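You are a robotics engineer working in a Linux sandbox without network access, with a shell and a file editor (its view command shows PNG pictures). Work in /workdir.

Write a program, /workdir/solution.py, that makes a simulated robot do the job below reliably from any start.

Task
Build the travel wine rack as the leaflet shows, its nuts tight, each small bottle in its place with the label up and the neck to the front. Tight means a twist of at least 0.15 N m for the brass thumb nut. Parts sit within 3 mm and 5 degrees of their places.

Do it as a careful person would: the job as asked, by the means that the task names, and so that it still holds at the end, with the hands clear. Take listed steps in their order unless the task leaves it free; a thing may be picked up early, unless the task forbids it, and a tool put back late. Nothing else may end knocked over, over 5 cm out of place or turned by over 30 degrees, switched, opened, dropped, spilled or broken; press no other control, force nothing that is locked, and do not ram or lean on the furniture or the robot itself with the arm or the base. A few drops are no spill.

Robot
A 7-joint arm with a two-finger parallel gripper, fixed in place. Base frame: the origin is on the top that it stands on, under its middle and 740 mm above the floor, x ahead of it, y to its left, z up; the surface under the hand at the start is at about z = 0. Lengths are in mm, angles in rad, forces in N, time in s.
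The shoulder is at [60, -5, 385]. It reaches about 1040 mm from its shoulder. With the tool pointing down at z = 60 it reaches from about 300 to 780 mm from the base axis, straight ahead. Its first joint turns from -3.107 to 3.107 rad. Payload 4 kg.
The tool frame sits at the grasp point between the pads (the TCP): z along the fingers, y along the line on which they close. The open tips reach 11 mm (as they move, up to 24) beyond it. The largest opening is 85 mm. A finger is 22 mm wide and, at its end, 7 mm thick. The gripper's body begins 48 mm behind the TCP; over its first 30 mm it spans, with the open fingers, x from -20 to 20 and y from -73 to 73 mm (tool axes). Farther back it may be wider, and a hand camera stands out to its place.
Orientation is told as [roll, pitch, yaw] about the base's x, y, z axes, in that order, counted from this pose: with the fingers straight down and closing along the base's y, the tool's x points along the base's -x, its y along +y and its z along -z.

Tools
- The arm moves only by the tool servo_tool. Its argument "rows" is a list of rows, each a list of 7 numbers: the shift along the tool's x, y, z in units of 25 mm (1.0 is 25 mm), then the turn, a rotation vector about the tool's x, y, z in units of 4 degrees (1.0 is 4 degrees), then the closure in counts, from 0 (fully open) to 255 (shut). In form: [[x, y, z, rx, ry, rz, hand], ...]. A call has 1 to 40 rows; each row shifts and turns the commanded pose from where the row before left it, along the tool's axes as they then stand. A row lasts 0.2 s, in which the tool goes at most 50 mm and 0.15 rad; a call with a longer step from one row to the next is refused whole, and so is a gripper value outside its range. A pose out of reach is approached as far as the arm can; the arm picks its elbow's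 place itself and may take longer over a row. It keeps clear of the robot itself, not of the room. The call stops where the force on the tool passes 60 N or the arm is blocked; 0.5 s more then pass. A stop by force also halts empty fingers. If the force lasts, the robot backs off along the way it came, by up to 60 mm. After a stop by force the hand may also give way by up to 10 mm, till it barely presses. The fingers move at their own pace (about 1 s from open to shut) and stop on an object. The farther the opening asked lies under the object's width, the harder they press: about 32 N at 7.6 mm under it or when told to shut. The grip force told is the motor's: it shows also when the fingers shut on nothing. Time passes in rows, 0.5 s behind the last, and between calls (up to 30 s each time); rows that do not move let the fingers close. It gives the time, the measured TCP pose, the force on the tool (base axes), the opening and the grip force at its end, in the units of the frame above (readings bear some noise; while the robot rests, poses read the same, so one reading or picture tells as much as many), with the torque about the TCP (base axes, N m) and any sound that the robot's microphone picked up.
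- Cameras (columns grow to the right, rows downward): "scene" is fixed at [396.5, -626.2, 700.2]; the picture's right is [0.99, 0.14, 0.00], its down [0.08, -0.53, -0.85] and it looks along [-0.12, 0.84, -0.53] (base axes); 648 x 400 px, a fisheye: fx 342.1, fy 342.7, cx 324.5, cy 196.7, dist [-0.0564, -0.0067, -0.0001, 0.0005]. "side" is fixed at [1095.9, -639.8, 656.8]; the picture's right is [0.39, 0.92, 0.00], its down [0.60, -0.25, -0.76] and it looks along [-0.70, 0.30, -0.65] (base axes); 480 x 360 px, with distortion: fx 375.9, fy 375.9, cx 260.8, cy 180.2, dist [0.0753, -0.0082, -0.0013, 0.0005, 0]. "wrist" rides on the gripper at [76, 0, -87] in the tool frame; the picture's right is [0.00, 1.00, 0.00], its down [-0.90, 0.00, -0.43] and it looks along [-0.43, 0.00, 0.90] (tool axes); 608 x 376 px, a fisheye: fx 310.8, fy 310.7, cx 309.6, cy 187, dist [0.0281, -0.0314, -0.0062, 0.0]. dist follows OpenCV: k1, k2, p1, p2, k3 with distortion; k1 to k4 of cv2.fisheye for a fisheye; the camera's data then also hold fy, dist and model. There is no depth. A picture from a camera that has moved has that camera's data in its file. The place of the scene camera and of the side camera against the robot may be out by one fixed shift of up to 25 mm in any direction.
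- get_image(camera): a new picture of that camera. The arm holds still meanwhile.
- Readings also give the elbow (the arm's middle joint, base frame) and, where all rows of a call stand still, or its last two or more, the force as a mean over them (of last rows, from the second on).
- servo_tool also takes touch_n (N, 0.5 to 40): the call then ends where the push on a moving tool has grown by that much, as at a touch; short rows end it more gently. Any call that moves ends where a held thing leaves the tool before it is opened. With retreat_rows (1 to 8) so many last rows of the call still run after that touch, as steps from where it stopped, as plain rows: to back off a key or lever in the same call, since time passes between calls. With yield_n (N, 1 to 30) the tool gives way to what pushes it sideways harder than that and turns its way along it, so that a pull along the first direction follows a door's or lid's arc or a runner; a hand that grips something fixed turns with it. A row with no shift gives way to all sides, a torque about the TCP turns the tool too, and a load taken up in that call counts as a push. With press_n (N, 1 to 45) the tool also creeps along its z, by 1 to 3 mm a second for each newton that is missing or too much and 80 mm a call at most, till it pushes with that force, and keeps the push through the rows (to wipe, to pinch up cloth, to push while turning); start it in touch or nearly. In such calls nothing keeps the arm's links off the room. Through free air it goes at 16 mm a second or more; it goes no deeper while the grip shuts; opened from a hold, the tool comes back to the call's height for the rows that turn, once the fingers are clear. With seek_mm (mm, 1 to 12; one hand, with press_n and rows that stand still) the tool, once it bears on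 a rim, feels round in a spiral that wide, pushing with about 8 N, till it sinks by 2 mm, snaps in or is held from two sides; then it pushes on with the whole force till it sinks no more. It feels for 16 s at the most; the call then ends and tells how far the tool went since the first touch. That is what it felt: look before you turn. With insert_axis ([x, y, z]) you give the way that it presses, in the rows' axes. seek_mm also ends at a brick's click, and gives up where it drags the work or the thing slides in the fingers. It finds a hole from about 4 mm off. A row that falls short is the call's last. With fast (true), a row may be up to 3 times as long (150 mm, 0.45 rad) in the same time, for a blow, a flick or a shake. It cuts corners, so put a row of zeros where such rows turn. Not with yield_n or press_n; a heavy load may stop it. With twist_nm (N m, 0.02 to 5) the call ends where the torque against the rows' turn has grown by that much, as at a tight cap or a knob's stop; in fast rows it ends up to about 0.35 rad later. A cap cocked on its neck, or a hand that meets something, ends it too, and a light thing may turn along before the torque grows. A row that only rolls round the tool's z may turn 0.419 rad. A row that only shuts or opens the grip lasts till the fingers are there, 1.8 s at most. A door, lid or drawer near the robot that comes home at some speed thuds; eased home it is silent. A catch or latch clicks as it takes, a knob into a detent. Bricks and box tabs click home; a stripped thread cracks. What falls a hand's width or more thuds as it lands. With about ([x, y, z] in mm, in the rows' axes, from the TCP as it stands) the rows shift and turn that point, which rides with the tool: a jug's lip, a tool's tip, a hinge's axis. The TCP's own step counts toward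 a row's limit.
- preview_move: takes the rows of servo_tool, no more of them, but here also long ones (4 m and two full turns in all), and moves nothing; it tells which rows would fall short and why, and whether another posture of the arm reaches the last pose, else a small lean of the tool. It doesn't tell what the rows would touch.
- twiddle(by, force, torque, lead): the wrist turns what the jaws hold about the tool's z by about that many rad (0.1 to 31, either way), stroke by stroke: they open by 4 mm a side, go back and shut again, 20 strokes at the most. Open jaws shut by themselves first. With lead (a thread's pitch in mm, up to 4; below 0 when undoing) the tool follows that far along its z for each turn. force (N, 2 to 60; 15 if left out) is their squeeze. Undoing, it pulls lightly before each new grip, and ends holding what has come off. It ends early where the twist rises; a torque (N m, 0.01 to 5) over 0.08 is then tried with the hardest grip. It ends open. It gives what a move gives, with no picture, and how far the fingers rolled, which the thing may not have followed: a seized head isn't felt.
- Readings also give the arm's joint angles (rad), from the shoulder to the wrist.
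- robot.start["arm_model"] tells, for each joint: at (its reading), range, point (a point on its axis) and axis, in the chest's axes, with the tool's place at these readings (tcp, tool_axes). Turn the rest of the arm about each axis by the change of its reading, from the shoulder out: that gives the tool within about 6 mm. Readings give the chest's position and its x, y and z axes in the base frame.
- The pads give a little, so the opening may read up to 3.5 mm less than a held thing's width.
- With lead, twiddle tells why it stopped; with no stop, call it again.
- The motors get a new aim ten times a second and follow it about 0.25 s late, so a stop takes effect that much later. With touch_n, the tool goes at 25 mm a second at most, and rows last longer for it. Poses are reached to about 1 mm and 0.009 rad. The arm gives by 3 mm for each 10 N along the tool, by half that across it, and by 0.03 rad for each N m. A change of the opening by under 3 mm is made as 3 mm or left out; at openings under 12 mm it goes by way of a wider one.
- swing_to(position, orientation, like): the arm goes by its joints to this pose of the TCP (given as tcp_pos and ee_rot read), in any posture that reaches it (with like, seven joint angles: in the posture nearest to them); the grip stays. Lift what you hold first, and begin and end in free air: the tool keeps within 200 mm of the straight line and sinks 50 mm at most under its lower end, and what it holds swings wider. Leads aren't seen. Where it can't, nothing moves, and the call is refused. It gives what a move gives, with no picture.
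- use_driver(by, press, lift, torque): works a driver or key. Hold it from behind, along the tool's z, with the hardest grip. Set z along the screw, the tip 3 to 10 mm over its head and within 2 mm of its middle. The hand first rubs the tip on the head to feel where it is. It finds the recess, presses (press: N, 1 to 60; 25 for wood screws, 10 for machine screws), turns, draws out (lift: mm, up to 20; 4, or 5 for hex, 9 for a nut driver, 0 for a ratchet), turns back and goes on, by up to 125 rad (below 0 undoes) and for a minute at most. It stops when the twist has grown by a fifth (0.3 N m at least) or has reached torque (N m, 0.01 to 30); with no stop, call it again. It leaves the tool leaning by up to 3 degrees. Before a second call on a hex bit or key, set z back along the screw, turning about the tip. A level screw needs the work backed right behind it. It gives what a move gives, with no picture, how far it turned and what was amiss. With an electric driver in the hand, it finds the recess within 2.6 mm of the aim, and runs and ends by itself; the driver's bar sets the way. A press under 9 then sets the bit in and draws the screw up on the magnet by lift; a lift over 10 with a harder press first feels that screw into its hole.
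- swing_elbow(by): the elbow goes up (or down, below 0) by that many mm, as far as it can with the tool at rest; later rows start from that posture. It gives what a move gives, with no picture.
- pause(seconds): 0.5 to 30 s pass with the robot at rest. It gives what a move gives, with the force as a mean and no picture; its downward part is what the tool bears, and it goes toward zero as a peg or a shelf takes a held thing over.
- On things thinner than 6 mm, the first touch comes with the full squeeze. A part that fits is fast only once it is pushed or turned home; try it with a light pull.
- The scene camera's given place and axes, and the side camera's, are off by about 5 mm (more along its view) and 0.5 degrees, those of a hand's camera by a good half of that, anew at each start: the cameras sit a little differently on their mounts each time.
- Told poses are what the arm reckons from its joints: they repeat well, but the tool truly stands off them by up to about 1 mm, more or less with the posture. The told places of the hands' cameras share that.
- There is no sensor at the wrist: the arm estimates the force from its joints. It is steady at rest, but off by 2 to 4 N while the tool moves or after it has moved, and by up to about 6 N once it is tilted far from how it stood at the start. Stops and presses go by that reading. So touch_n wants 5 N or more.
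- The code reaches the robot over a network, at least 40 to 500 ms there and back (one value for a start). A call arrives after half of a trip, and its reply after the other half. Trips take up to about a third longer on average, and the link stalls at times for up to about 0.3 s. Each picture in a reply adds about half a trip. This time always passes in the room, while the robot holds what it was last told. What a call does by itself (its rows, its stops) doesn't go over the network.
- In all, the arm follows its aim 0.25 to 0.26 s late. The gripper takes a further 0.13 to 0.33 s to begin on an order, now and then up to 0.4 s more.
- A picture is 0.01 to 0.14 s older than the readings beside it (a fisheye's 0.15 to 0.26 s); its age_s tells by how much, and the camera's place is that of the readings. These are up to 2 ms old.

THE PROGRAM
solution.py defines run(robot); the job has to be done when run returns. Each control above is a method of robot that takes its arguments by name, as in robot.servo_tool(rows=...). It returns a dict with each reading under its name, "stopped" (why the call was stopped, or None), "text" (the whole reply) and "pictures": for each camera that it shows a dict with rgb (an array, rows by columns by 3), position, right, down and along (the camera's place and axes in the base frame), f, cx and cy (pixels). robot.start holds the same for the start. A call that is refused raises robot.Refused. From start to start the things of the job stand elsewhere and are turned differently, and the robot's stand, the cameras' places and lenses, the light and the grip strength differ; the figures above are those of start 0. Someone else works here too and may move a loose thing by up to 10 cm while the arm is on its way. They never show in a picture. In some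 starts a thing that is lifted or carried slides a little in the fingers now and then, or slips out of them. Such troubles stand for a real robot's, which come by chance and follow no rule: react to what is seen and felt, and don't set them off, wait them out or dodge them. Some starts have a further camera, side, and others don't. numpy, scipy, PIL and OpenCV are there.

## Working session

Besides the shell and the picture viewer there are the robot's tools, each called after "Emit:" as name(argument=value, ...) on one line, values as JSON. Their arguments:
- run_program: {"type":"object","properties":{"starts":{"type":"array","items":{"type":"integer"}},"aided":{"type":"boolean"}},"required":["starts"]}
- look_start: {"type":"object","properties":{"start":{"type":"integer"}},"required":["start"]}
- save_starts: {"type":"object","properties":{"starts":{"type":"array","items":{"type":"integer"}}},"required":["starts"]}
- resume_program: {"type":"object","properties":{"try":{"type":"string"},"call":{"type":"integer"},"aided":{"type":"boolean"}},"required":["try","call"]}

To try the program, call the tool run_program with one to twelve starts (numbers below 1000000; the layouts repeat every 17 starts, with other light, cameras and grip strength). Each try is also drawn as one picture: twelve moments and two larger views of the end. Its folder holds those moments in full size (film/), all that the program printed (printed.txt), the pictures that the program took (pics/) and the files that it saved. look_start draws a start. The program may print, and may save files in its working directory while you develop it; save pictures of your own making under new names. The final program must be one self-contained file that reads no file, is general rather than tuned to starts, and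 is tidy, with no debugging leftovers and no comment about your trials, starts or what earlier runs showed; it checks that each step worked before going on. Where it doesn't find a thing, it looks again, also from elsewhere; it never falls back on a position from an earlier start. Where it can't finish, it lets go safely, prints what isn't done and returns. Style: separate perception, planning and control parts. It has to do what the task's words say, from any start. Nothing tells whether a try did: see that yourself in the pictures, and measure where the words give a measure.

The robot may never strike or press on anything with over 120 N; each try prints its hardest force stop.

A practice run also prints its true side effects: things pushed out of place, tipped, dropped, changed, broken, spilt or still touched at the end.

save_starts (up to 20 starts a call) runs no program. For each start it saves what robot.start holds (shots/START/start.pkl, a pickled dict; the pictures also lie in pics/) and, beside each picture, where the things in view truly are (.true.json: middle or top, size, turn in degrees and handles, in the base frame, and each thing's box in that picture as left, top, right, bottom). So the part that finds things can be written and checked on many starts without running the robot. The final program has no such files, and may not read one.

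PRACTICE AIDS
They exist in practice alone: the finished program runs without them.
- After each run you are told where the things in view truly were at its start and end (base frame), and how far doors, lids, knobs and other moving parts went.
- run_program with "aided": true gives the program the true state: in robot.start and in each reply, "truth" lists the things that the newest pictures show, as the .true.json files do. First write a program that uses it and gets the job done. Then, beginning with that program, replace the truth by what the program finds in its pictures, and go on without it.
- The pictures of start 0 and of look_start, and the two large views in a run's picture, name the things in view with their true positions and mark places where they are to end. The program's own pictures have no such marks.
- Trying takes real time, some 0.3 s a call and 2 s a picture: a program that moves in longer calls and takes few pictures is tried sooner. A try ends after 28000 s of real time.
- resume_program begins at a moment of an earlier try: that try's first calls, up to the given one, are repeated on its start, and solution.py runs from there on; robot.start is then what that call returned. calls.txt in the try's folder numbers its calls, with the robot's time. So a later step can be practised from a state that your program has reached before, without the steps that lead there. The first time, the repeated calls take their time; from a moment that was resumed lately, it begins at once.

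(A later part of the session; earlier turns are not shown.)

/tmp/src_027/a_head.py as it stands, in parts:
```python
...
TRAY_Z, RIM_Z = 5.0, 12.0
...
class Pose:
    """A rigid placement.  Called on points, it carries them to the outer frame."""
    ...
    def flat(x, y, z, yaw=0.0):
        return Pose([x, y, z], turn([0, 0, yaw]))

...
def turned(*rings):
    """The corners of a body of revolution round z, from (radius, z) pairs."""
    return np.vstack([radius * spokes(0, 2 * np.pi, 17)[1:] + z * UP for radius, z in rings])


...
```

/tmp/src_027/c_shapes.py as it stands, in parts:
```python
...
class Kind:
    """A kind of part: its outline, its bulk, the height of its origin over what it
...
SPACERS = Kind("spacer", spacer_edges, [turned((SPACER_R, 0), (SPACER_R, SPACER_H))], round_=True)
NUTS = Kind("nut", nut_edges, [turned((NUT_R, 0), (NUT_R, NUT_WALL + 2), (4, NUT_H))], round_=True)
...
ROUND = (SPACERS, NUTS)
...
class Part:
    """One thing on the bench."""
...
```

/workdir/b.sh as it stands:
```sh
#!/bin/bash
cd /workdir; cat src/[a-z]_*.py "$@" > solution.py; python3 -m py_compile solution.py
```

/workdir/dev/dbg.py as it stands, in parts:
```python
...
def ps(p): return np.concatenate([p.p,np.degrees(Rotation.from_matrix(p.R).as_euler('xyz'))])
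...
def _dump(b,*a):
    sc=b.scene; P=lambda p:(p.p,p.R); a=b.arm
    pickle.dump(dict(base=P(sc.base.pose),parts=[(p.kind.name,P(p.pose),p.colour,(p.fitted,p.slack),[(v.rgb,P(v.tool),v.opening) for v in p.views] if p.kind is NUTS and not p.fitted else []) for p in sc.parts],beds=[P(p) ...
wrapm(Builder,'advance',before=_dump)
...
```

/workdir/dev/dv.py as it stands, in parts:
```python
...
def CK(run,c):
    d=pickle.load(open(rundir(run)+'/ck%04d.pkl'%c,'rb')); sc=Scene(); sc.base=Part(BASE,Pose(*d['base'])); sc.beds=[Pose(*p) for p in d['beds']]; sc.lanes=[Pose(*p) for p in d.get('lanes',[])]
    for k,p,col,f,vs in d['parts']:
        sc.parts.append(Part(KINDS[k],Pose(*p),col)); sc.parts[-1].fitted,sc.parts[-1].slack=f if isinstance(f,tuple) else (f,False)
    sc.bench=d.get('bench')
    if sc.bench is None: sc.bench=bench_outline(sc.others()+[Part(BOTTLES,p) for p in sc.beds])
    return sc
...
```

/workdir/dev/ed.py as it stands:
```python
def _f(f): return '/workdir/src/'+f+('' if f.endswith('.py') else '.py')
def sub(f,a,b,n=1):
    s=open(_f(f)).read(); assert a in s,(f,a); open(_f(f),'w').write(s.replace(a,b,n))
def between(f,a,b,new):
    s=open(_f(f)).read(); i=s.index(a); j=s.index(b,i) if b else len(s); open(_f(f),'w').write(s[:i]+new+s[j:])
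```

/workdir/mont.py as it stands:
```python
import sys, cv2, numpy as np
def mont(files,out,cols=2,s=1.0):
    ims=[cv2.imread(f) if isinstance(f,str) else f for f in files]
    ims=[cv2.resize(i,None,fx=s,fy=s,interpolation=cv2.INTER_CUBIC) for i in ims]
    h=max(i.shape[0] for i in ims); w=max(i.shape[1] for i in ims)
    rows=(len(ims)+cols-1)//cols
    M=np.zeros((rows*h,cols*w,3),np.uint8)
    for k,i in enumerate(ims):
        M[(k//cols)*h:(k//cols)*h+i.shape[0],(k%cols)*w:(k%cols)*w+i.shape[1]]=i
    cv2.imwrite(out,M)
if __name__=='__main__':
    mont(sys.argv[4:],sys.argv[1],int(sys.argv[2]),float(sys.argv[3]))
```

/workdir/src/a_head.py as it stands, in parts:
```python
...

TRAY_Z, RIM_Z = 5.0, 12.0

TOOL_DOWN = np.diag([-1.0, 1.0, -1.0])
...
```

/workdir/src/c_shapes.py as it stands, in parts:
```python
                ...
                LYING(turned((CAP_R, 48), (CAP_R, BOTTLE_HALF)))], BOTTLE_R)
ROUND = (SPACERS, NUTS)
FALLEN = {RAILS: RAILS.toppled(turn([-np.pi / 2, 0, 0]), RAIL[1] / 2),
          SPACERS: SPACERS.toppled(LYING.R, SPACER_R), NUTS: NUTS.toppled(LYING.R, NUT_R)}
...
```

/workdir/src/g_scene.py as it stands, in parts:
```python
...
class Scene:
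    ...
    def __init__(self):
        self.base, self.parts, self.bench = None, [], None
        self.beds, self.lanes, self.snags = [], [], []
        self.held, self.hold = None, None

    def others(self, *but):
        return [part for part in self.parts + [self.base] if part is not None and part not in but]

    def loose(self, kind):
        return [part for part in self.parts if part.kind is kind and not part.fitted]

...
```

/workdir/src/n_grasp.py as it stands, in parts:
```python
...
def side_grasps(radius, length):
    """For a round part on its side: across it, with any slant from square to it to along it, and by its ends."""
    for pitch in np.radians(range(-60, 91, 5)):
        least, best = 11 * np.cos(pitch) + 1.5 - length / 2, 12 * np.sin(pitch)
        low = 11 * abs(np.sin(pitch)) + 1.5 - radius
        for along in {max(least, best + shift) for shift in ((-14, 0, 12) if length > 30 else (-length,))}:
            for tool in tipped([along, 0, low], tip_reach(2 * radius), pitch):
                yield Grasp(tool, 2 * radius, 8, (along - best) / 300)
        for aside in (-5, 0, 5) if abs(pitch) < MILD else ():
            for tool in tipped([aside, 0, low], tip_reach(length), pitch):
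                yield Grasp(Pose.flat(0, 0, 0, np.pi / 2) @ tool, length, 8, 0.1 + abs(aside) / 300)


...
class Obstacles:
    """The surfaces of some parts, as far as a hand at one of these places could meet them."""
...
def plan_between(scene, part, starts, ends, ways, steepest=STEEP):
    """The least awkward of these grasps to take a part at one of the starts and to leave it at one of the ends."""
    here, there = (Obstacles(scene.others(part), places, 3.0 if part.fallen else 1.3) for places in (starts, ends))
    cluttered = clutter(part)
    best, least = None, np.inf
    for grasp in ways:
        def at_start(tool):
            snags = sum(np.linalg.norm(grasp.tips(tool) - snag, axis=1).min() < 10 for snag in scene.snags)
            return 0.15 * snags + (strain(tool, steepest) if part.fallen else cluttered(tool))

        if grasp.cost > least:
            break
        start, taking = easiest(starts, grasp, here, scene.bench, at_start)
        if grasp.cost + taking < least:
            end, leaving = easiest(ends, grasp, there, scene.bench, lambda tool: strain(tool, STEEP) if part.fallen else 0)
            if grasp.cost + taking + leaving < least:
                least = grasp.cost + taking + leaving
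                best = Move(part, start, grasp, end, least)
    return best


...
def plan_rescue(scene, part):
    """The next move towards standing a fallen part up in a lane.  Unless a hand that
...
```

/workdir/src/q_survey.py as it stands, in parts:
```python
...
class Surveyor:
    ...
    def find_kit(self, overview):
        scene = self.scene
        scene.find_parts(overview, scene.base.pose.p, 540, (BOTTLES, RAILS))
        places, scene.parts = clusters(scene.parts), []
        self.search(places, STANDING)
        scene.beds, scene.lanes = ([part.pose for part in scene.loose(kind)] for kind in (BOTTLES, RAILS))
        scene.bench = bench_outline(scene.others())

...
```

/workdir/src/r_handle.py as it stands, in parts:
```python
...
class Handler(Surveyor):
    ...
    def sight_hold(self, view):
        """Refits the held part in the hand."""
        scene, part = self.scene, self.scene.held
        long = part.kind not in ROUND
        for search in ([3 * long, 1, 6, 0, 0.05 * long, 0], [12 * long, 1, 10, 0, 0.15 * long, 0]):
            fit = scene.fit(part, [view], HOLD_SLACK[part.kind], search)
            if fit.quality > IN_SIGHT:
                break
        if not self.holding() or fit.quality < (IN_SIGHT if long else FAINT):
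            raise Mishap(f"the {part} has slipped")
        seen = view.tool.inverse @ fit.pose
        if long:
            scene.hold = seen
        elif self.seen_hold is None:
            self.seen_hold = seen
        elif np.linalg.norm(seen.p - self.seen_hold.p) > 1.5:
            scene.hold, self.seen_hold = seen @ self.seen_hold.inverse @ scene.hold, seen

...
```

View /workdir/v/m.png

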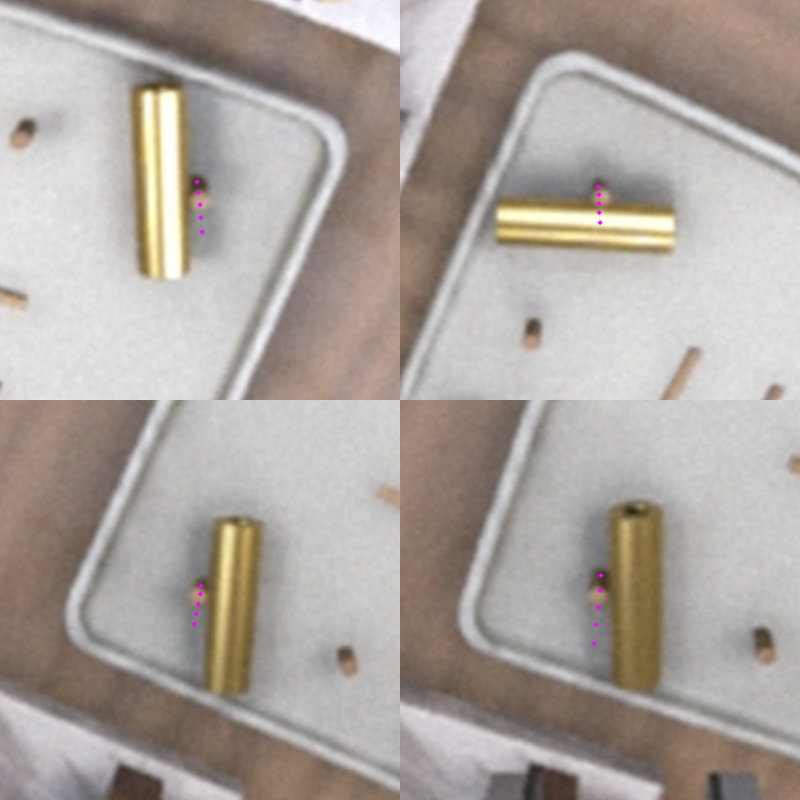

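```bash
cd /workdir && cat > /tmp/e.py <<'EOF'
exec(open('/workdir/dev/ed.py').read())
sub('a_head',"TRAY_Z, RIM_Z = 5.0, 12.0\n","# In the trays, the spacers stand on pegs.\nTRAY_Z, RIM_Z = 5.0, 12.0\nPEG_R, PEG_H = 3.0, 14.0\n")
sub('c_shapes',"ROUND = (SPACERS, NUTS)\n","PEGS = Kind(\"peg\", None, [turned((PEG_R, 0), (PEG_R, PEG_H))], round_=True)\nROUND = (SPACERS, NUTS)\n")
sub('g_scene',"self.beds, self.lanes, self.snags = [], [], []","self.beds, self.lanes, self.pegs, self.snags = [], [], [], []")
sub('q_survey',"        scene.bench = bench_outline","        scene.pegs = [Part(PEGS, spacer.pose) for spacer in scene.loose(SPACERS)]\n        scene.bench = bench_outline")
sub('n_grasp',"    here, there = (Obstacles(scene.others(part), places, 3.0 if part.fallen else 1.3) for places in (starts, ends))\n",
"    here, there = (Obstacles(scene.others(part) + scene.pegs, places, 3.0) if part.fallen else\n                   Obstacles(scene.others(part), places) for places in (starts, ends))\n")
sub('n_grasp',"((-14, 0, 12) if length > 30","((-14, 0, 11, 18) if length > 30")
sub('r_handle',"long = part.kind not in ROUND","long = part.kind.upright not in ROUND")
EOF
python3 /tmp/e.py; sed -i 's/sc.bench=d.get(.bench.);/sc.bench=d.get("bench"); sc.pegs=[Part(PEGS,Pose(*p)) for p in d.get("pegs",[])];/; s/bench=sc.bench,/bench=sc.bench,pegs=[P(p.pose) for p in sc.pegs],/' dev/dbg.py; cat dev/plan3.py; sed -n '60,80p' dev/dv.py
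```

```text
exec(open('/workdir/dev/dv.py').read())
# Monte Carlo of fallen parts; args: kinds layouts...
Arm=lambda r:None
def deg(t): return '%.0f%s/w%.0f'%(np.degrees(slant(t)),'h' if t.R[2,0]>0 else 'l',beyond(sc.bench,stand_off(t)([0,0,-WRIST_BACK])))
for s in ([int(a) for a in sys.argv[2:]] or range(17)):
    rng=np.random.default_rng(s)
    sc=Scene(); sc.base,sc.parts=layout(s); sc.beds=[b.pose for b in sc.loose(BOTTLES)]; sc.lanes=[b.pose for b in sc.loose(RAILS)]; sc.bench=bench_outline(sc.others())
    homes={k:[p.pose for p in sc.loose(k)] for k in ROUND}
    b=Builder(None); b.scene=sc
    for name,kind,places in b.steps[:5]:
        while b.open_places(places):
            if kind in ROUND and kind.name[0] in sys.argv[1] and len(b.open_places(places))==1:
                p=sc.loose(kind)[0]; keep={q:q.pose for q in sc.parts}
                for i in range(3):
                    p.kind=FALLEN[kind]
                    while 1:
                        p.pose=Pose.flat(*(homes[kind][rng.integers(4)].p[:2]+rng.normal(0,35,2)),5+p.kind.rest,rng.uniform(0,6.28))@tilted(rng.choice([0,0,-50,35]) if kind is NUTS else 0,0)
                        if has_room(sc,p,p.pose,0) and (i==0 or not has_room(sc,p,p.pose,8)): break
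                    t=time.time(); o=[]
                    for _ in range(6):
                        m=plan_rescue(sc,p)
                        if m:
                            o.append('%s > %s %s |'%(deg(m.start@m.grasp.tool),m.goal.p[:2].round(),deg(m.goal@m.grasp.tool))); p.pose=m.goal
                            if (p.pose@p.kind.inside).R[2,2]>.99: break
                            continue
                        m=plan_clearing(sc,p)
                        if not m: o.append('NONE '+' '.join(str(q) for q in sc.others(p) if q.clearance(p.pose(p.kind.skin),25)<25)); break
                        o.append('clear %s;'%m.part); m.part.pose=m.goal
                    print(s,kind.name,ps(p.pose)[[0,1,4,5]].round(),'%.0fs'%(time.time()-t),*o,flush=True)
                    for q in keep: q.pose=keep[q]
                p.kind=kind
            m=b.plan(kind,b.open_places(places))
            pl=sc.base.pose.inverse@m.goal; m.part.pose=m.goal; m.part.fitted=pl.p[2]>40 or kind is not BOTTLES; m.part.slack=False
KINDS={k.name:k for k in (BASE,*STANDING,*FALLEN.values())}
def CK(run,c):
    d=pickle.load(open(rundir(run)+'/ck%04d.pkl'%c,'rb')); sc=Scene(); sc.base=Part(BASE,Pose(*d['base'])); sc.beds=[Pose(*p) for p in d['beds']]; sc.lanes=[Pose(*p) for p in d.get('lanes',[])]
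    for k,p,col,f,vs in d['parts']:
        sc.parts.append(Part(KINDS[k],Pose(*p),col)); sc.parts[-1].fitted,sc.parts[-1].slack=f if isinstance(f,tuple) else (f,False)
    sc.bench=d.get('bench')
    if sc.bench is None: sc.bench=bench_outline(sc.others()+[Part(BOTTLES,p) for p in sc.beds])
    return sc
def episodes(run):
    """(header, call, lines)"""
    out=[]
    for l in open(rundir(run)+'/log.txt'):
        if l.startswith('=='): out.append((l.strip(),int(re.search(r'c(\d+)$',l.strip()).group(1)),[]))
        elif out: out[-1][2].append(l.rstrip())
    return out
```

```bash
cd /workdir && cat > /tmp/p.py <<'EOF'
exec(open('/workdir/dev/dv.py').read())
sc=CK((28,208),510); sc.pegs=[Part(PEGS,Pose.flat(510,223.6,5)),Part(PEGS,Pose.flat(545,188.6,5))]
p=[p for p in sc.parts if p.fallen][0]; t=time.time()
m=plan_rescue(sc,p); print(time.time()-t, m.grasp.width, ps(m.grasp.tool), ps(m.start), ps(m.goal))
EOF
OMP_NUM_THREADS=1 python3 /tmp/p.py; ./b.sh dev/dbg.py; cp -r src /tmp/src_029
```

```text
9.961432456970215 14.6 [ 21.17   0.    19.44 180.     5.    -0.  ] [519.19 215.45  14.88   0.    -4.81  64.35] [671.35  93.45  12.3    0.    -0.   -75.11]
```

Emit:
run_program(starts=[214,215,216,217,218,219,220,221,222,223,224,225])

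```text
start 214: the program ran to its end; ended at 3154 s after 1482 calls; force stops 0; side effects: none; picture: runs/029_start214/film.png
truly, at the start (base frame, mm): marble rack base middle [322.0, -213.0, 68.0], turned -46.0 degrees; small green-labelled bottle middle [-113.0, -281.0, 30.0], turned -175.0 degrees; small red-labelled bottle middle [-39.0, -271.0, 30.0], turned 5.0 degrees; small blue-labelled bottle middle [35.0, -269.0, 30.0], turned -175.0 degrees; walnut rail middle [0.0, -407.0, 20.0], turned 5.0 degrees; brass spacer middle [95.0, -192.0, 31.0], turned 5.0 degrees; walnut rail middle [4.0, -461.0, 20.0], turned 5.0 degrees; brass spacer middle [99.0, -242.0, 31.0], turned 5.0 degrees; small white-labelled bottle middle [733.0, -270.0, 30.0], turned 0.0 degrees; small purple-labelled bottle middle [659.0, -274.0, 30.0], turned 180.0 degrees; small yellow-labelled bottle middle [585.0, -270.0, 30.0], turned 0.0 degrees; walnut rail middle [631.0, -409.0, 20.0], turned 0.0 degrees; brass spacer middle [519.0, -202.0, 31.0], turned 0.0 degrees; walnut rail middle [631.0, -463.0, 20.0], turned 0.0 degrees; brass spacer middle [519.0, -252.0, 31.0], turned 0.0 degrees; brass thumb nut middle [103.0, -291.0, 16.0], turned 5.0 degrees
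truly, at the end (base frame, mm): marble rack base middle [322.0, -214.0, 68.0], turned -46.0 degrees; small green-labelled bottle middle [295.0, -240.0, 141.0], turned 134.0 degrees; small red-labelled bottle middle [248.0, -190.0, 59.0], turned 134.0 degrees; small blue-labelled bottle middle [342.0, -288.0, 59.0], turned 134.0 degrees; walnut rail middle [352.0, -186.0, 113.0], turned 134.0 degrees; brass spacer middle [433.0, -271.0, 72.0], turned 45.0 degrees; walnut rail middle [293.0, -241.0, 31.0], turned 134.0 degrees; brass spacer middle [376.0, -326.0, 72.0], turned 3.0 degrees; small white-labelled bottle middle [295.0, -239.0, 59.0], turned 134.0 degrees; small purple-labelled bottle middle [342.0, -289.0, 141.0], turned 134.0 degrees; small yellow-labelled bottle middle [248.0, -191.0, 141.0], turned 134.0 degrees; walnut rail middle [351.0, -185.0, 31.0], turned -46.0 degrees; brass spacer middle [269.0, -101.0, 72.0], turned -10.0 degrees; walnut rail middle [293.0, -241.0, 113.0], turned 134.0 degrees; brass spacer middle [212.0, -156.0, 72.0], turned -25.0 degrees; brass thumb nut middle [375.0, -326.0, 139.0], turned -36.0 degrees
Trying again: stopped in row 4: the held thing left the tool; the commanded pose is now the measured one.
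The rack is built.

start 215: the program ran to its end; ended at 2533 s after 1118 calls; force stops 0; side effects: none; picture: runs/029_start215/film.png
truly, at the start (base frame, mm): marble rack base middle [312.0, -248.0, 68.0], turned -46.0 degrees; small green-labelled bottle middle [-101.0, -274.0, 30.0], turned 180.0 degrees; small red-labelled bottle middle [-27.0, -270.0, 30.0], turned 0.0 degrees; small blue-labelled bottle middle [47.0, -274.0, 30.0], turned 180.0 degrees; walnut rail middle [1.0, -409.0, 20.0], turned 0.0 degrees; brass spacer middle [113.0, -202.0, 31.0], turned 0.0 degrees; walnut rail middle [1.0, -463.0, 20.0], turned 0.0 degrees; brass spacer middle [113.0, -252.0, 31.0], turned 0.0 degrees; small white-labelled bottle middle [733.0, -270.0, 30.0], turned 0.0 degrees; small purple-labelled bottle middle [659.0, -274.0, 30.0], turned 180.0 degrees; small yellow-labelled bottle middle [585.0, -270.0, 30.0], turned 0.0 degrees; walnut rail middle [631.0, -409.0, 20.0], turned 0.0 degrees; brass spacer middle [519.0, -202.0, 31.0], turned 0.0 degrees; walnut rail middle [631.0, -463.0, 20.0], turned 0.0 degrees; brass spacer middle [519.0, -252.0, 31.0], turned 0.0 degrees; brass thumb nut middle [113.0, -302.0, 16.0], turned 0.0 degrees
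truly, at the end (base frame, mm): marble rack base middle [312.0, -249.0, 68.0], turned -46.0 degrees; small green-labelled bottle middle [285.0, -274.0, 141.0], turned 133.0 degrees; small red-labelled bottle middle [239.0, -225.0, 59.0], turned 134.0 degrees; small blue-labelled bottle middle [332.0, -324.0, 59.0], turned 134.0 degrees; walnut rail middle [342.0, -221.0, 113.0], turned 134.0 degrees; brass spacer middle [423.0, -306.0, 72.0], turned 35.0 degrees; walnut rail middle [283.0, -276.0, 31.0], turned 134.0 degrees; brass spacer middle [365.0, -362.0, 72.0], turned 5.0 degrees; small white-labelled bottle middle [286.0, -274.0, 59.0], turned 134.0 degrees; small purple-labelled bottle middle [331.0, -324.0, 141.0], turned 133.0 degrees; small yellow-labelled bottle middle [239.0, -224.0, 141.0], turned 133.0 degrees; walnut rail middle [341.0, -221.0, 31.0], turned -46.0 degrees; brass spacer middle [260.0, -135.0, 72.0], turned -10.0 degrees; walnut rail middle [283.0, -276.0, 113.0], turned 133.0 degrees; brass spacer middle [202.0, -191.0, 72.0], turned -40.0 degrees; brass thumb nut middle [423.0, -306.0, 139.0], turned -69.0 degrees
Trying again: stopped in row 4: the held thing left the tool; the commanded pose is now the measured one.
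The rack is built.

start 216: the program ran to its end; ended at 2424 s after 929 calls; force stops 0; side effects: none; picture: runs/029_start216/film.png
truly, at the start (base frame, mm): marble rack base middle [416.0, -272.0, 68.0], turned 99.0 degrees; small green-labelled bottle middle [-1.0, -274.0, 30.0], turned 180.0 degrees; small red-labelled bottle middle [73.0, -270.0, 30.0], turned 0.0 degrees; small blue-labelled bottle middle [147.0, -274.0, 30.0], turned 180.0 degrees; walnut rail middle [101.0, -409.0, 20.0], turned 0.0 degrees; brass spacer middle [213.0, -202.0, 31.0], turned 0.0 degrees; walnut rail middle [101.0, -463.0, 20.0], turned 0.0 degrees; brass spacer middle [213.0, -252.0, 31.0], turned 0.0 degrees; small white-labelled bottle middle [833.0, -270.0, 30.0], turned 0.0 degrees; small purple-labelled bottle middle [759.0, -274.0, 30.0], turned 180.0 degrees; small yellow-labelled bottle middle [685.0, -270.0, 30.0], turned 0.0 degrees; walnut rail middle [731.0, -409.0, 20.0], turned 0.0 degrees; brass spacer middle [619.0, -202.0, 31.0], turned 0.0 degrees; walnut rail middle [731.0, -463.0, 20.0], turned 0.0 degrees; brass spacer middle [619.0, -252.0, 31.0], turned 0.0 degrees; brass thumb nut middle [213.0, -302.0, 16.0], turned 0.0 degrees
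truly, at the end (base frame, mm): marble rack base middle [416.0, -272.0, 68.0], turned 99.0 degrees; small green-labelled bottle middle [453.0, -266.0, 141.0], turned -81.0 degrees; small red-labelled bottle middle [464.0, -333.0, 59.0], turned -81.0 degrees; small blue-labelled bottle middle [442.0, -199.0, 59.0], turned -81.0 degrees; walnut rail middle [455.0, -265.0, 31.0], turned -81.0 degrees; brass spacer middle [356.0, -163.0, 72.0], turned 3.0 degrees; walnut rail middle [376.0, -279.0, 31.0], turned -80.0 degrees; brass spacer middle [436.0, -149.0, 72.0], turned 2.0 degrees; small white-labelled bottle middle [453.0, -266.0, 59.0], turned -81.0 degrees; small purple-labelled bottle middle [441.0, -199.0, 141.0], turned -81.0 degrees; small yellow-labelled bottle middle [464.0, -333.0, 141.0], turned -81.0 degrees; walnut rail middle [376.0, -279.0, 113.0], turned 100.0 degrees; brass spacer middle [474.0, -382.0, 72.0], turned -42.0 degrees; walnut rail middle [455.0, -266.0, 113.0], turned 100.0 degrees; brass spacer middle [396.0, -395.0, 72.0], turned -44.0 degrees; brass thumb nut middle [357.0, -163.0, 139.0], turned -106.0 degrees
The rack is built.

start 217: the program ran to its end; ended at 2549 s after 896 calls; force stops 0; side effects: none; picture: runs/029_start217/film.png
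truly, at the start (base frame, mm): marble rack base middle [376.0, -167.0, 68.0], turned 83.0 degrees; small green-labelled bottle middle [-2.0, -242.0, 30.0], turned -177.0 degrees; small red-labelled bottle middle [72.0, -234.0, 30.0], turned 3.0 degrees; small blue-labelled bottle middle [146.0, -234.0, 30.0], turned -177.0 degrees; walnut rail middle [107.0, -371.0, 20.0], turned 3.0 degrees; brass spacer middle [208.0, -159.0, 31.0], turned 3.0 degrees; walnut rail middle [110.0, -425.0, 20.0], turned 3.0 degrees; brass spacer middle [211.0, -209.0, 31.0], turned 3.0 degrees; small white-labelled bottle middle [833.0, -220.0, 30.0], turned 0.0 degrees; small purple-labelled bottle middle [759.0, -224.0, 30.0], turned 180.0 degrees; small yellow-labelled bottle middle [685.0, -220.0, 30.0], turned 0.0 degrees; walnut rail middle [731.0, -359.0, 20.0], turned 0.0 degrees; brass spacer middle [619.0, -152.0, 31.0], turned 0.0 degrees; walnut rail middle [731.0, -413.0, 20.0], turned 0.0 degrees; brass spacer middle [619.0, -202.0, 31.0], turned 0.0 degrees; brass thumb nut middle [213.0, -259.0, 16.0], turned 3.0 degrees
truly, at the end (base frame, mm): marble rack base middle [376.0, -167.0, 68.0], turned 83.0 degrees; small green-labelled bottle middle [413.0, -171.0, 141.0], turned -97.0 degrees; small red-labelled bottle middle [404.0, -239.0, 59.0], turned -98.0 degrees; small blue-labelled bottle middle [421.0, -105.0, 59.0], turned -98.0 degrees; walnut rail middle [415.0, -172.0, 31.0], turned -97.0 degrees; brass spacer middle [350.0, -45.0, 72.0], turned 41.0 degrees; walnut rail middle [336.0, -162.0, 31.0], turned -97.0 degrees; brass spacer middle [430.0, -55.0, 72.0], turned 60.0 degrees; small white-labelled bottle middle [413.0, -172.0, 59.0], turned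 -98.0 degrees; small purple-labelled bottle middle [422.0, -104.0, 141.0], turned -97.0 degrees; small yellow-labelled bottle middle [405.0, -239.0, 141.0], turned -97.0 degrees; walnut rail middle [335.0, -162.0, 113.0], turned 83.0 degrees; brass spacer middle [400.0, -289.0, 72.0], turned -58.0 degrees; walnut rail middle [415.0, -172.0, 113.0], turned 83.0 degrees; brass spacer middle [321.0, -278.0, 72.0], turned -59.0 degrees; brass thumb nut middle [350.0, -45.0, 139.0], turned 65.0 degrees
The rack is built.

start 218: the program ran to its end; ended at 2652 s after 976 calls; force stops 0; side effects: none; picture: runs/029_start218/film.png
truly, at the start (base frame, mm): marble rack base middle [452.0, -214.0, 68.0], turned -74.0 degrees; small green-labelled bottle middle [27.0, -258.0, 30.0], turned 172.0 degrees; small red-labelled bottle middle [101.0, -265.0, 30.0], turned -8.0 degrees; small blue-labelled bottle middle [173.0, -279.0, 30.0], turned 172.0 degrees; walnut rail middle [108.0, -406.0, 20.0], turned -8.0 degrees; brass spacer middle [249.0, -218.0, 31.0], turned -8.0 degrees; walnut rail middle [100.0, -460.0, 20.0], turned -8.0 degrees; brass spacer middle [242.0, -267.0, 31.0], turned -8.0 degrees; small white-labelled bottle middle [883.0, -270.0, 30.0], turned 0.0 degrees; small purple-labelled bottle middle [809.0, -274.0, 30.0], turned 180.0 degrees; small yellow-labelled bottle middle [735.0, -270.0, 30.0], turned 0.0 degrees; walnut rail middle [781.0, -409.0, 20.0], turned 0.0 degrees; brass spacer middle [669.0, -202.0, 31.0], turned 0.0 degrees; walnut rail middle [781.0, -463.0, 20.0], turned 0.0 degrees; brass spacer middle [669.0, -252.0, 31.0], turned 0.0 degrees; brass thumb nut middle [234.0, -317.0, 16.0], turned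 -8.0 degrees
truly, at the end (base frame, mm): marble rack base middle [453.0, -214.0, 68.0], turned -74.0 degrees; small green-labelled bottle middle [417.0, -224.0, 141.0], turned 106.0 degrees; small red-labelled bottle middle [398.0, -160.0, 59.0], turned 107.0 degrees; small blue-labelled bottle middle [435.0, -290.0, 59.0], turned 106.0 degrees; walnut rail middle [414.0, -225.0, 31.0], turned -74.0 degrees; brass spacer middle [524.0, -316.0, 72.0], turned -24.0 degrees; walnut rail middle [491.0, -203.0, 31.0], turned -74.0 degrees; brass spacer middle [447.0, -338.0, 72.0], turned -7.0 degrees; small white-labelled bottle middle [418.0, -224.0, 59.0], turned 107.0 degrees; small purple-labelled bottle middle [437.0, -289.0, 141.0], turned 106.0 degrees; small yellow-labelled bottle middle [399.0, -159.0, 141.0], turned 106.0 degrees; walnut rail middle [491.0, -203.0, 113.0], turned 106.0 degrees; brass spacer middle [383.0, -112.0, 72.0], turned -38.0 degrees; walnut rail middle [414.0, -225.0, 113.0], turned 106.0 degrees; brass spacer middle [460.0, -90.0, 72.0], turned -38.0 degrees; brass thumb nut middle [524.0, -317.0, 139.0], turned -113.0 degrees
Trying again: the rail is not where it was.
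The rack is built.

start 219: the program did not end by itself; ended at 989 s after 522 calls; force stops 0; side effects: none; picture: runs/029_start219/film.png
truly, at the start (base frame, mm): marble rack base middle [458.0, -245.0, 68.0], turned -146.0 degrees; small green-labelled bottle middle [16.0, -277.0, 30.0], turned -178.0 degrees; small red-labelled bottle middle [90.0, -271.0, 30.0], turned 2.0 degrees; small blue-labelled bottle middle [164.0, -272.0, 30.0], turned -178.0 degrees; walnut rail middle [122.0, -409.0, 20.0], turned 2.0 degrees; brass spacer middle [227.0, -198.0, 31.0], turned 2.0 degrees; walnut rail middle [124.0, -463.0, 20.0], turned 2.0 degrees; brass spacer middle [229.0, -248.0, 31.0], turned 2.0 degrees; small white-labelled bottle middle [883.0, -270.0, 30.0], turned 0.0 degrees; small purple-labelled bottle middle [809.0, -274.0, 30.0], turned -180.0 degrees; small yellow-labelled bottle middle [735.0, -270.0, 30.0], turned 0.0 degrees; walnut rail middle [781.0, -409.0, 20.0], turned 0.0 degrees; brass spacer middle [669.0, -202.0, 31.0], turned 0.0 degrees; walnut rail middle [781.0, -463.0, 20.0], turned 0.0 degrees; brass spacer middle [669.0, -252.0, 31.0], turned 0.0 degrees; brass thumb nut middle [231.0, -298.0, 16.0], turned 2.0 degrees
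truly, at the end (base frame, mm): marble rack base middle [458.0, -245.0, 68.0], turned -146.0 degrees; small green-labelled bottle middle [16.0, -277.0, 30.0], turned -178.0 degrees; small red-labelled bottle middle [494.0, -177.0, 59.0], turned 34.0 degrees; small blue-labelled bottle middle [382.0, -254.0, 59.0], turned 34.0 degrees; walnut rail middle [436.0, -213.0, 31.0], turned 34.0 degrees; brass spacer middle [384.0, -345.0, 72.0], turned -8.0 degrees; walnut rail middle [481.0, -279.0, 31.0], turned 34.0 degrees; brass spacer middle [338.0, -279.0, 72.0], turned 12.0 degrees; small white-labelled bottle middle [438.0, -215.0, 59.0], turned 34.0 degrees; small purple-labelled bottle middle [164.0, -265.0, 30.0], turned 2.0 degrees; small yellow-labelled bottle middle [90.0, -272.0, 30.0], turned 2.0 degrees; walnut rail middle [481.0, -278.0, 113.0], turned -146.0 degrees; brass spacer middle [534.0, -146.0, 72.0], turned 43.0 degrees; walnut rail middle [781.0, -463.0, 20.0], turned 0.0 degrees; brass spacer middle [579.0, -212.0, 72.0], turned 42.0 degrees; brass thumb nut middle [231.0, -298.0, 16.0], turned 2.0 degrees
Trying again: stopped in row 5: the held thing left the tool; the commanded pose is now the measured one.

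start 220: the program did not end by itself; ended at 1159 s after 589 calls; force stops 0; side effects: none; picture: runs/029_start220/film.png
truly, at the start (base frame, mm): marble rack base middle [405.0, -237.0, 68.0], turned -75.0 degrees; small green-labelled bottle middle [-5.0, -293.0, 30.0], turned -177.0 degrees; small red-labelled bottle middle [69.0, -285.0, 30.0], turned 3.0 degrees; small blue-labelled bottle middle [143.0, -285.0, 30.0], turned -177.0 degrees; walnut rail middle [104.0, -422.0, 20.0], turned 3.0 degrees; brass spacer middle [205.0, -210.0, 31.0], turned 3.0 degrees; walnut rail middle [107.0, -476.0, 20.0], turned 3.0 degrees; brass spacer middle [208.0, -260.0, 31.0], turned 3.0 degrees; small white-labelled bottle middle [833.0, -270.0, 30.0], turned 0.0 degrees; small purple-labelled bottle middle [759.0, -274.0, 30.0], turned 180.0 degrees; small yellow-labelled bottle middle [685.0, -270.0, 30.0], turned 0.0 degrees; walnut rail middle [731.0, -409.0, 20.0], turned 0.0 degrees; brass spacer middle [619.0, -202.0, 31.0], turned 0.0 degrees; walnut rail middle [731.0, -463.0, 20.0], turned 0.0 degrees; brass spacer middle [619.0, -252.0, 31.0], turned 0.0 degrees; brass thumb nut middle [210.0, -310.0, 16.0], turned 3.0 degrees
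truly, at the end (base frame, mm): marble rack base middle [405.0, -237.0, 68.0], turned -75.0 degrees; small green-labelled bottle middle [-5.0, -293.0, 30.0], turned -177.0 degrees; small red-labelled bottle middle [353.0, -181.0, 59.0], turned 106.0 degrees; small blue-labelled bottle middle [387.0, -313.0, 59.0], turned 106.0 degrees; walnut rail middle [367.0, -248.0, 31.0], turned -75.0 degrees; brass spacer middle [476.0, -340.0, 72.0], turned 7.0 degrees; walnut rail middle [445.0, -226.0, 31.0], turned -75.0 degrees; brass spacer middle [398.0, -361.0, 72.0], turned 9.0 degrees; small white-labelled bottle middle [371.0, -247.0, 59.0], turned 106.0 degrees; small purple-labelled bottle middle [68.0, -286.0, 30.0], turned 3.0 degrees; small yellow-labelled bottle middle [685.0, -270.0, 30.0], turned 0.0 degrees; walnut rail middle [445.0, -227.0, 113.0], turned 105.0 degrees; brass spacer middle [337.0, -133.0, 72.0], turned -37.0 degrees; walnut rail middle [364.0, -247.0, 141.0], turned 104.0 degrees; brass spacer middle [414.0, -113.0, 72.0], turned -35.0 degrees; brass thumb nut middle [210.0, -310.0, 16.0], turned 3.0 degrees
Trying again: stopped in row 4: the held thing left the tool; the commanded pose is now the measured one.

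start 221: the program ran to its end; ended at 2402 s after 918 calls; force stops 0; side effects: none; picture: runs/029_start221/film.png
truly, at the start (base frame, mm): marble rack base middle [358.0, -259.0, 68.0], turned -151.0 degrees; small green-labelled bottle middle [-63.0, -290.0, 30.0], turned -179.0 degrees; small red-labelled bottle middle [11.0, -285.0, 30.0], turned 1.0 degrees; small blue-labelled bottle middle [85.0, -288.0, 30.0], turned -179.0 degrees; walnut rail middle [41.0, -424.0, 20.0], turned 1.0 degrees; brass spacer middle [151.0, -216.0, 31.0], turned 1.0 degrees; walnut rail middle [41.0, -478.0, 20.0], turned 1.0 degrees; brass spacer middle [151.0, -266.0, 31.0], turned 1.0 degrees; small white-labelled bottle middle [783.0, -270.0, 30.0], turned 0.0 degrees; small purple-labelled bottle middle [709.0, -274.0, 30.0], turned 180.0 degrees; small yellow-labelled bottle middle [635.0, -270.0, 30.0], turned 0.0 degrees; walnut rail middle [681.0, -409.0, 20.0], turned 0.0 degrees; brass spacer middle [569.0, -202.0, 31.0], turned 0.0 degrees; walnut rail middle [681.0, -463.0, 20.0], turned 0.0 degrees; brass spacer middle [569.0, -252.0, 31.0], turned 0.0 degrees; brass thumb nut middle [152.0, -316.0, 16.0], turned 1.0 degrees
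truly, at the end (base frame, mm): marble rack base middle [358.0, -260.0, 68.0], turned -151.0 degrees; small green-labelled bottle middle [340.0, -228.0, 141.0], turned 28.0 degrees; small red-labelled bottle middle [400.0, -195.0, 59.0], turned 29.0 degrees; small blue-labelled bottle middle [280.0, -260.0, 59.0], turned 29.0 degrees; walnut rail middle [339.0, -225.0, 31.0], turned -151.0 degrees; brass spacer middle [274.0, -352.0, 72.0], turned 5.0 degrees; walnut rail middle [378.0, -296.0, 31.0], turned -151.0 degrees; brass spacer middle [235.0, -282.0, 72.0], turned 8.0 degrees; small white-labelled bottle middle [339.0, -226.0, 59.0], turned 29.0 degrees; small purple-labelled bottle middle [281.0, -262.0, 141.0], turned 28.0 degrees; small yellow-labelled bottle middle [400.0, -195.0, 141.0], turned 28.0 degrees; walnut rail middle [377.0, -296.0, 113.0], turned -151.0 degrees; brass spacer middle [481.0, -238.0, 72.0], turned 35.0 degrees; walnut rail middle [339.0, -225.0, 113.0], turned -151.0 degrees; brass spacer middle [442.0, -168.0, 72.0], turned 37.0 degrees; brass thumb nut middle [274.0, -352.0, 139.0], turned 44.0 degrees
Trying again: a part is not in its place.
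Trying again: stopped in row 4: the held thing left the tool; the commanded pose is now the measured one.
The rack is built.

start 222: the program ran to its end; ended at 2694 s after 955 calls; force stops 0; side effects: none; picture: runs/029_start222/film.png
truly, at the start (base frame, mm): marble rack base middle [413.0, -226.0, 68.0], turned 74.0 degrees; small green-labelled bottle middle [-15.0, -271.0, 30.0], turned 177.0 degrees; small red-labelled bottle middle [60.0, -271.0, 30.0], turned -3.0 degrees; small blue-labelled bottle middle [133.0, -280.0, 30.0], turned 177.0 degrees; walnut rail middle [79.0, -412.0, 20.0], turned -3.0 degrees; brass spacer middle [203.0, -212.0, 31.0], turned -3.0 degrees; walnut rail middle [76.0, -466.0, 20.0], turned -3.0 degrees; brass spacer middle [200.0, -262.0, 31.0], turned -3.0 degrees; small white-labelled bottle middle [833.0, -270.0, 30.0], turned 0.0 degrees; small purple-labelled bottle middle [759.0, -274.0, 30.0], turned 180.0 degrees; small yellow-labelled bottle middle [685.0, -270.0, 30.0], turned 0.0 degrees; walnut rail middle [731.0, -409.0, 20.0], turned 0.0 degrees; brass spacer middle [619.0, -202.0, 31.0], turned 0.0 degrees; walnut rail middle [731.0, -463.0, 20.0], turned 0.0 degrees; brass spacer middle [619.0, -252.0, 31.0], turned 0.0 degrees; brass thumb nut middle [197.0, -312.0, 16.0], turned -3.0 degrees
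truly, at the end (base frame, mm): marble rack base middle [413.0, -226.0, 68.0], turned 74.0 degrees; small green-labelled bottle middle [450.0, -237.0, 141.0], turned -107.0 degrees; small red-labelled bottle middle [429.0, -302.0, 59.0], turned -107.0 degrees; small blue-labelled bottle middle [468.0, -172.0, 59.0], turned -107.0 degrees; walnut rail middle [451.0, -237.0, 31.0], turned -106.0 degrees; brass spacer middle [407.0, -101.0, 72.0], turned 43.0 degrees; walnut rail middle [374.0, -214.0, 31.0], turned -106.0 degrees; brass spacer middle [484.0, -125.0, 72.0], turned 43.0 degrees; small white-labelled bottle middle [447.0, -236.0, 59.0], turned -107.0 degrees; small purple-labelled bottle middle [468.0, -172.0, 141.0], turned -107.0 degrees; small yellow-labelled bottle middle [430.0, -302.0, 141.0], turned -107.0 degrees; walnut rail middle [374.0, -215.0, 113.0], turned 74.0 degrees; brass spacer middle [418.0, -351.0, 72.0], turned -71.0 degrees; walnut rail middle [450.0, -238.0, 113.0], turned 73.0 degrees; brass spacer middle [341.0, -328.0, 72.0], turned -65.0 degrees; brass thumb nut middle [407.0, -102.0, 139.0], turned 67.0 degrees
The rack is built.

start 223: the program ran to its end; ended at 2293 s after 870 calls; force stops 0; side effects: none; picture: runs/029_start223/film.png
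truly, at the start (base frame, mm): marble rack base middle [428.0, -220.0, 68.0], turned 88.0 degrees; small green-labelled bottle middle [-82.0, -279.0, 30.0], turned 178.0 degrees; small red-labelled bottle middle [-8.0, -277.0, 30.0], turned -2.0 degrees; small blue-labelled bottle middle [65.0, -283.0, 30.0], turned 178.0 degrees; walnut rail middle [16.0, -417.0, 20.0], turned -2.0 degrees; brass spacer middle [133.0, -213.0, 31.0], turned -2.0 degrees; walnut rail middle [14.0, -471.0, 20.0], turned -2.0 degrees; brass spacer middle [132.0, -263.0, 31.0], turned -2.0 degrees; small white-labelled bottle middle [783.0, -270.0, 30.0], turned 0.0 degrees; small purple-labelled bottle middle [709.0, -274.0, 30.0], turned -180.0 degrees; small yellow-labelled bottle middle [635.0, -270.0, 30.0], turned 0.0 degrees; walnut rail middle [681.0, -409.0, 20.0], turned 0.0 degrees; brass spacer middle [569.0, -202.0, 31.0], turned 0.0 degrees; walnut rail middle [681.0, -463.0, 20.0], turned 0.0 degrees; brass spacer middle [569.0, -252.0, 31.0], turned 0.0 degrees; brass thumb nut middle [131.0, -313.0, 16.0], turned -2.0 degrees
truly, at the end (base frame, mm): marble rack base middle [428.0, -220.0, 68.0], turned 88.0 degrees; small green-labelled bottle middle [465.0, -221.0, 141.0], turned -92.0 degrees; small red-labelled bottle middle [460.0, -289.0, 59.0], turned -92.0 degrees; small blue-labelled bottle middle [468.0, -153.0, 59.0], turned -92.0 degrees; walnut rail middle [468.0, -221.0, 31.0], turned 88.0 degrees; brass spacer middle [391.0, -101.0, 72.0], turned 66.0 degrees; walnut rail middle [388.0, -219.0, 31.0], turned 88.0 degrees; brass spacer middle [471.0, -103.0, 72.0], turned 65.0 degrees; small white-labelled bottle middle [465.0, -221.0, 59.0],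 turned -92.0 degrees; small purple-labelled bottle middle [467.0, -153.0, 141.0], turned -92.0 degrees; small yellow-labelled bottle middle [464.0, -289.0, 141.0], turned -92.0 degrees; walnut rail middle [388.0, -218.0, 113.0], turned 88.0 degrees; brass spacer middle [385.0, -337.0, 72.0], turned -131.0 degrees; walnut rail middle [468.0, -221.0, 113.0], turned 88.0 degrees; brass spacer middle [464.0, -340.0, 72.0], turned -7.0 degrees; brass thumb nut middle [391.0, -101.0, 139.0], turned -113.0 degrees
Trying again: stopped in row 4: the held thing left the tool; the commanded pose is now the measured one.
Trying again: stopped in row 4: the held thing left the tool; the commanded pose is now the measured one.
The rack is built.

start 224: the program ran to its end; ended at 2433 s after 917 calls; force stops 0; side effects: none; picture: runs/029_start224/film.png
truly, at the start (base frame, mm): marble rack base middle [462.0, -195.0, 68.0], turned 4.0 degrees; small green-labelled bottle middle [35.0, -290.0, 30.0], turned -175.0 degrees; small red-labelled bottle middle [108.0, -279.0, 30.0], turned 5.0 degrees; small blue-labelled bottle middle [183.0, -276.0, 30.0], turned -175.0 degrees; walnut rail middle [150.0, -415.0, 20.0], turned 5.0 degrees; brass spacer middle [241.0, -198.0, 31.0], turned 5.0 degrees; walnut rail middle [155.0, -468.0, 20.0], turned 5.0 degrees; brass spacer middle [246.0, -248.0, 31.0], turned 5.0 degrees; small white-labelled bottle middle [886.0, -265.0, 30.0], turned 0.0 degrees; small purple-labelled bottle middle [812.0, -269.0, 30.0], turned 180.0 degrees; small yellow-labelled bottle middle [738.0, -264.0, 30.0], turned 0.0 degrees; walnut rail middle [783.0, -404.0, 20.0], turned 0.0 degrees; brass spacer middle [672.0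, -196.0, 31.0], turned 0.0 degrees; walnut rail middle [783.0, -458.0, 20.0], turned 0.0 degrees; brass spacer middle [672.0, -246.0, 31.0], turned 0.0 degrees; brass thumb nut middle [251.0, -297.0, 16.0], turned 5.0 degrees
truly, at the end (base frame, mm): marble rack base middle [462.0, -195.0, 68.0], turned 4.0 degrees; small green-labelled bottle middle [465.0, -232.0, 141.0], turned -176.0 degrees; small red-labelled bottle middle [397.0, -237.0, 59.0], turned -176.0 degrees; small blue-labelled bottle middle [533.0, -227.0, 59.0], turned -176.0 degrees; walnut rail middle [465.0, -234.0, 31.0], turned 4.0 degrees; brass spacer middle [577.0, -145.0, 72.0], turned 41.0 degrees; walnut rail middle [459.0, -155.0, 31.0], turned 4.0 degrees; brass spacer middle [583.0, -225.0, 72.0], turned 56.0 degrees; small white-labelled bottle middle [465.0, -232.0, 59.0], turned -176.0 degrees; small purple-labelled bottle middle [533.0, -226.0, 141.0], turned -176.0 degrees; small yellow-labelled bottle middle [398.0, -237.0, 141.0], turned -176.0 degrees; walnut rail middle [459.0, -154.0, 113.0], turned 4.0 degrees; brass spacer middle [348.0, -243.0, 72.0], turned 12.0 degrees; walnut rail middle [466.0, -234.0, 113.0], turned -176.0 degrees; brass spacer middle [342.0, -163.0, 72.0], turned 12.0 degrees; brass thumb nut middle [577.0, -145.0, 139.0], turned 161.0 degrees
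The rack is built.

start 225: the program ran to its end; ended at 2751 s after 1359 calls; force stops 0; side effects: none; picture: runs/029_start225/film.png
truly, at the start (base frame, mm): marble rack base middle [353.0, 113.0, 68.0], turned 45.0 degrees; small green-labelled bottle middle [118.0, -278.0, 30.0], turned -132.0 degrees; small red-labelled bottle middle [165.0, -221.0, 30.0], turned 48.0 degrees; small blue-labelled bottle middle [218.0, -169.0, 30.0], turned -132.0 degrees; walnut rail middle [286.0, -294.0, 20.0], turned 48.0 degrees; brass spacer middle [209.0, -72.0, 31.0], turned 48.0 degrees; walnut rail middle [326.0, -331.0, 20.0], turned 48.0 degrees; brass spacer middle [246.0, -106.0, 31.0], turned 48.0 degrees; small white-labelled bottle middle [709.0, 328.0, 30.0], turned 45.0 degrees; small purple-labelled bottle middle [660.0, 272.0, 30.0], turned -135.0 degrees; small yellow-labelled bottle middle [604.0, 223.0, 30.0], turned 45.0 degrees; walnut rail middle [735.0, 157.0, 20.0], turned 45.0 degrees; brass spacer middle [510.0, 224.0, 31.0], turned 45.0 degrees; walnut rail middle [774.0, 119.0, 20.0], turned 45.0 degrees; brass spacer middle [545.0, 189.0, 31.0], turned 45.0 degrees; brass thumb nut middle [283.0, -139.0, 16.0], turned 48.0 degrees
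truly, at the end (base frame, mm): marble rack base middle [353.0, 113.0, 68.0], turned 45.0 degrees; small green-labelled bottle middle [381.0, 87.0, 141.0], turned -134.0 degrees; small red-labelled bottle middle [332.0, 39.0, 59.0], turned -135.0 degrees; small blue-labelled bottle middle [429.0, 134.0, 59.0], turned -135.0 degrees; walnut rail middle [382.0, 85.0, 113.0], turned -135.0 degrees; brass spacer middle [407.0, 226.0, 72.0], turned 107.0 degrees; walnut rail middle [324.0, 142.0, 113.0], turned -135.0 degrees; brass spacer middle [465.0, 170.0, 72.0], turned 103.0 degrees; small white-labelled bottle middle [380.0, 87.0, 59.0], turned -135.0 degrees; small purple-labelled bottle middle [427.0, 136.0, 141.0], turned -134.0 degrees; small yellow-labelled bottle middle [332.0, 39.0, 141.0], turned -134.0 degrees; walnut rail middle [325.0, 142.0, 31.0], turned 45.0 degrees; brass spacer middle [298.0, 2.0, 72.0], turned 36.0 degrees; walnut rail middle [381.0, 86.0, 31.0], turned -135.0 degrees; brass spacer middle [242.0, 58.0, 72.0], turned 38.0 degrees; brass thumb nut middle [407.0, 226.0, 139.0], turned -165.0 degrees
The rack is built.
```

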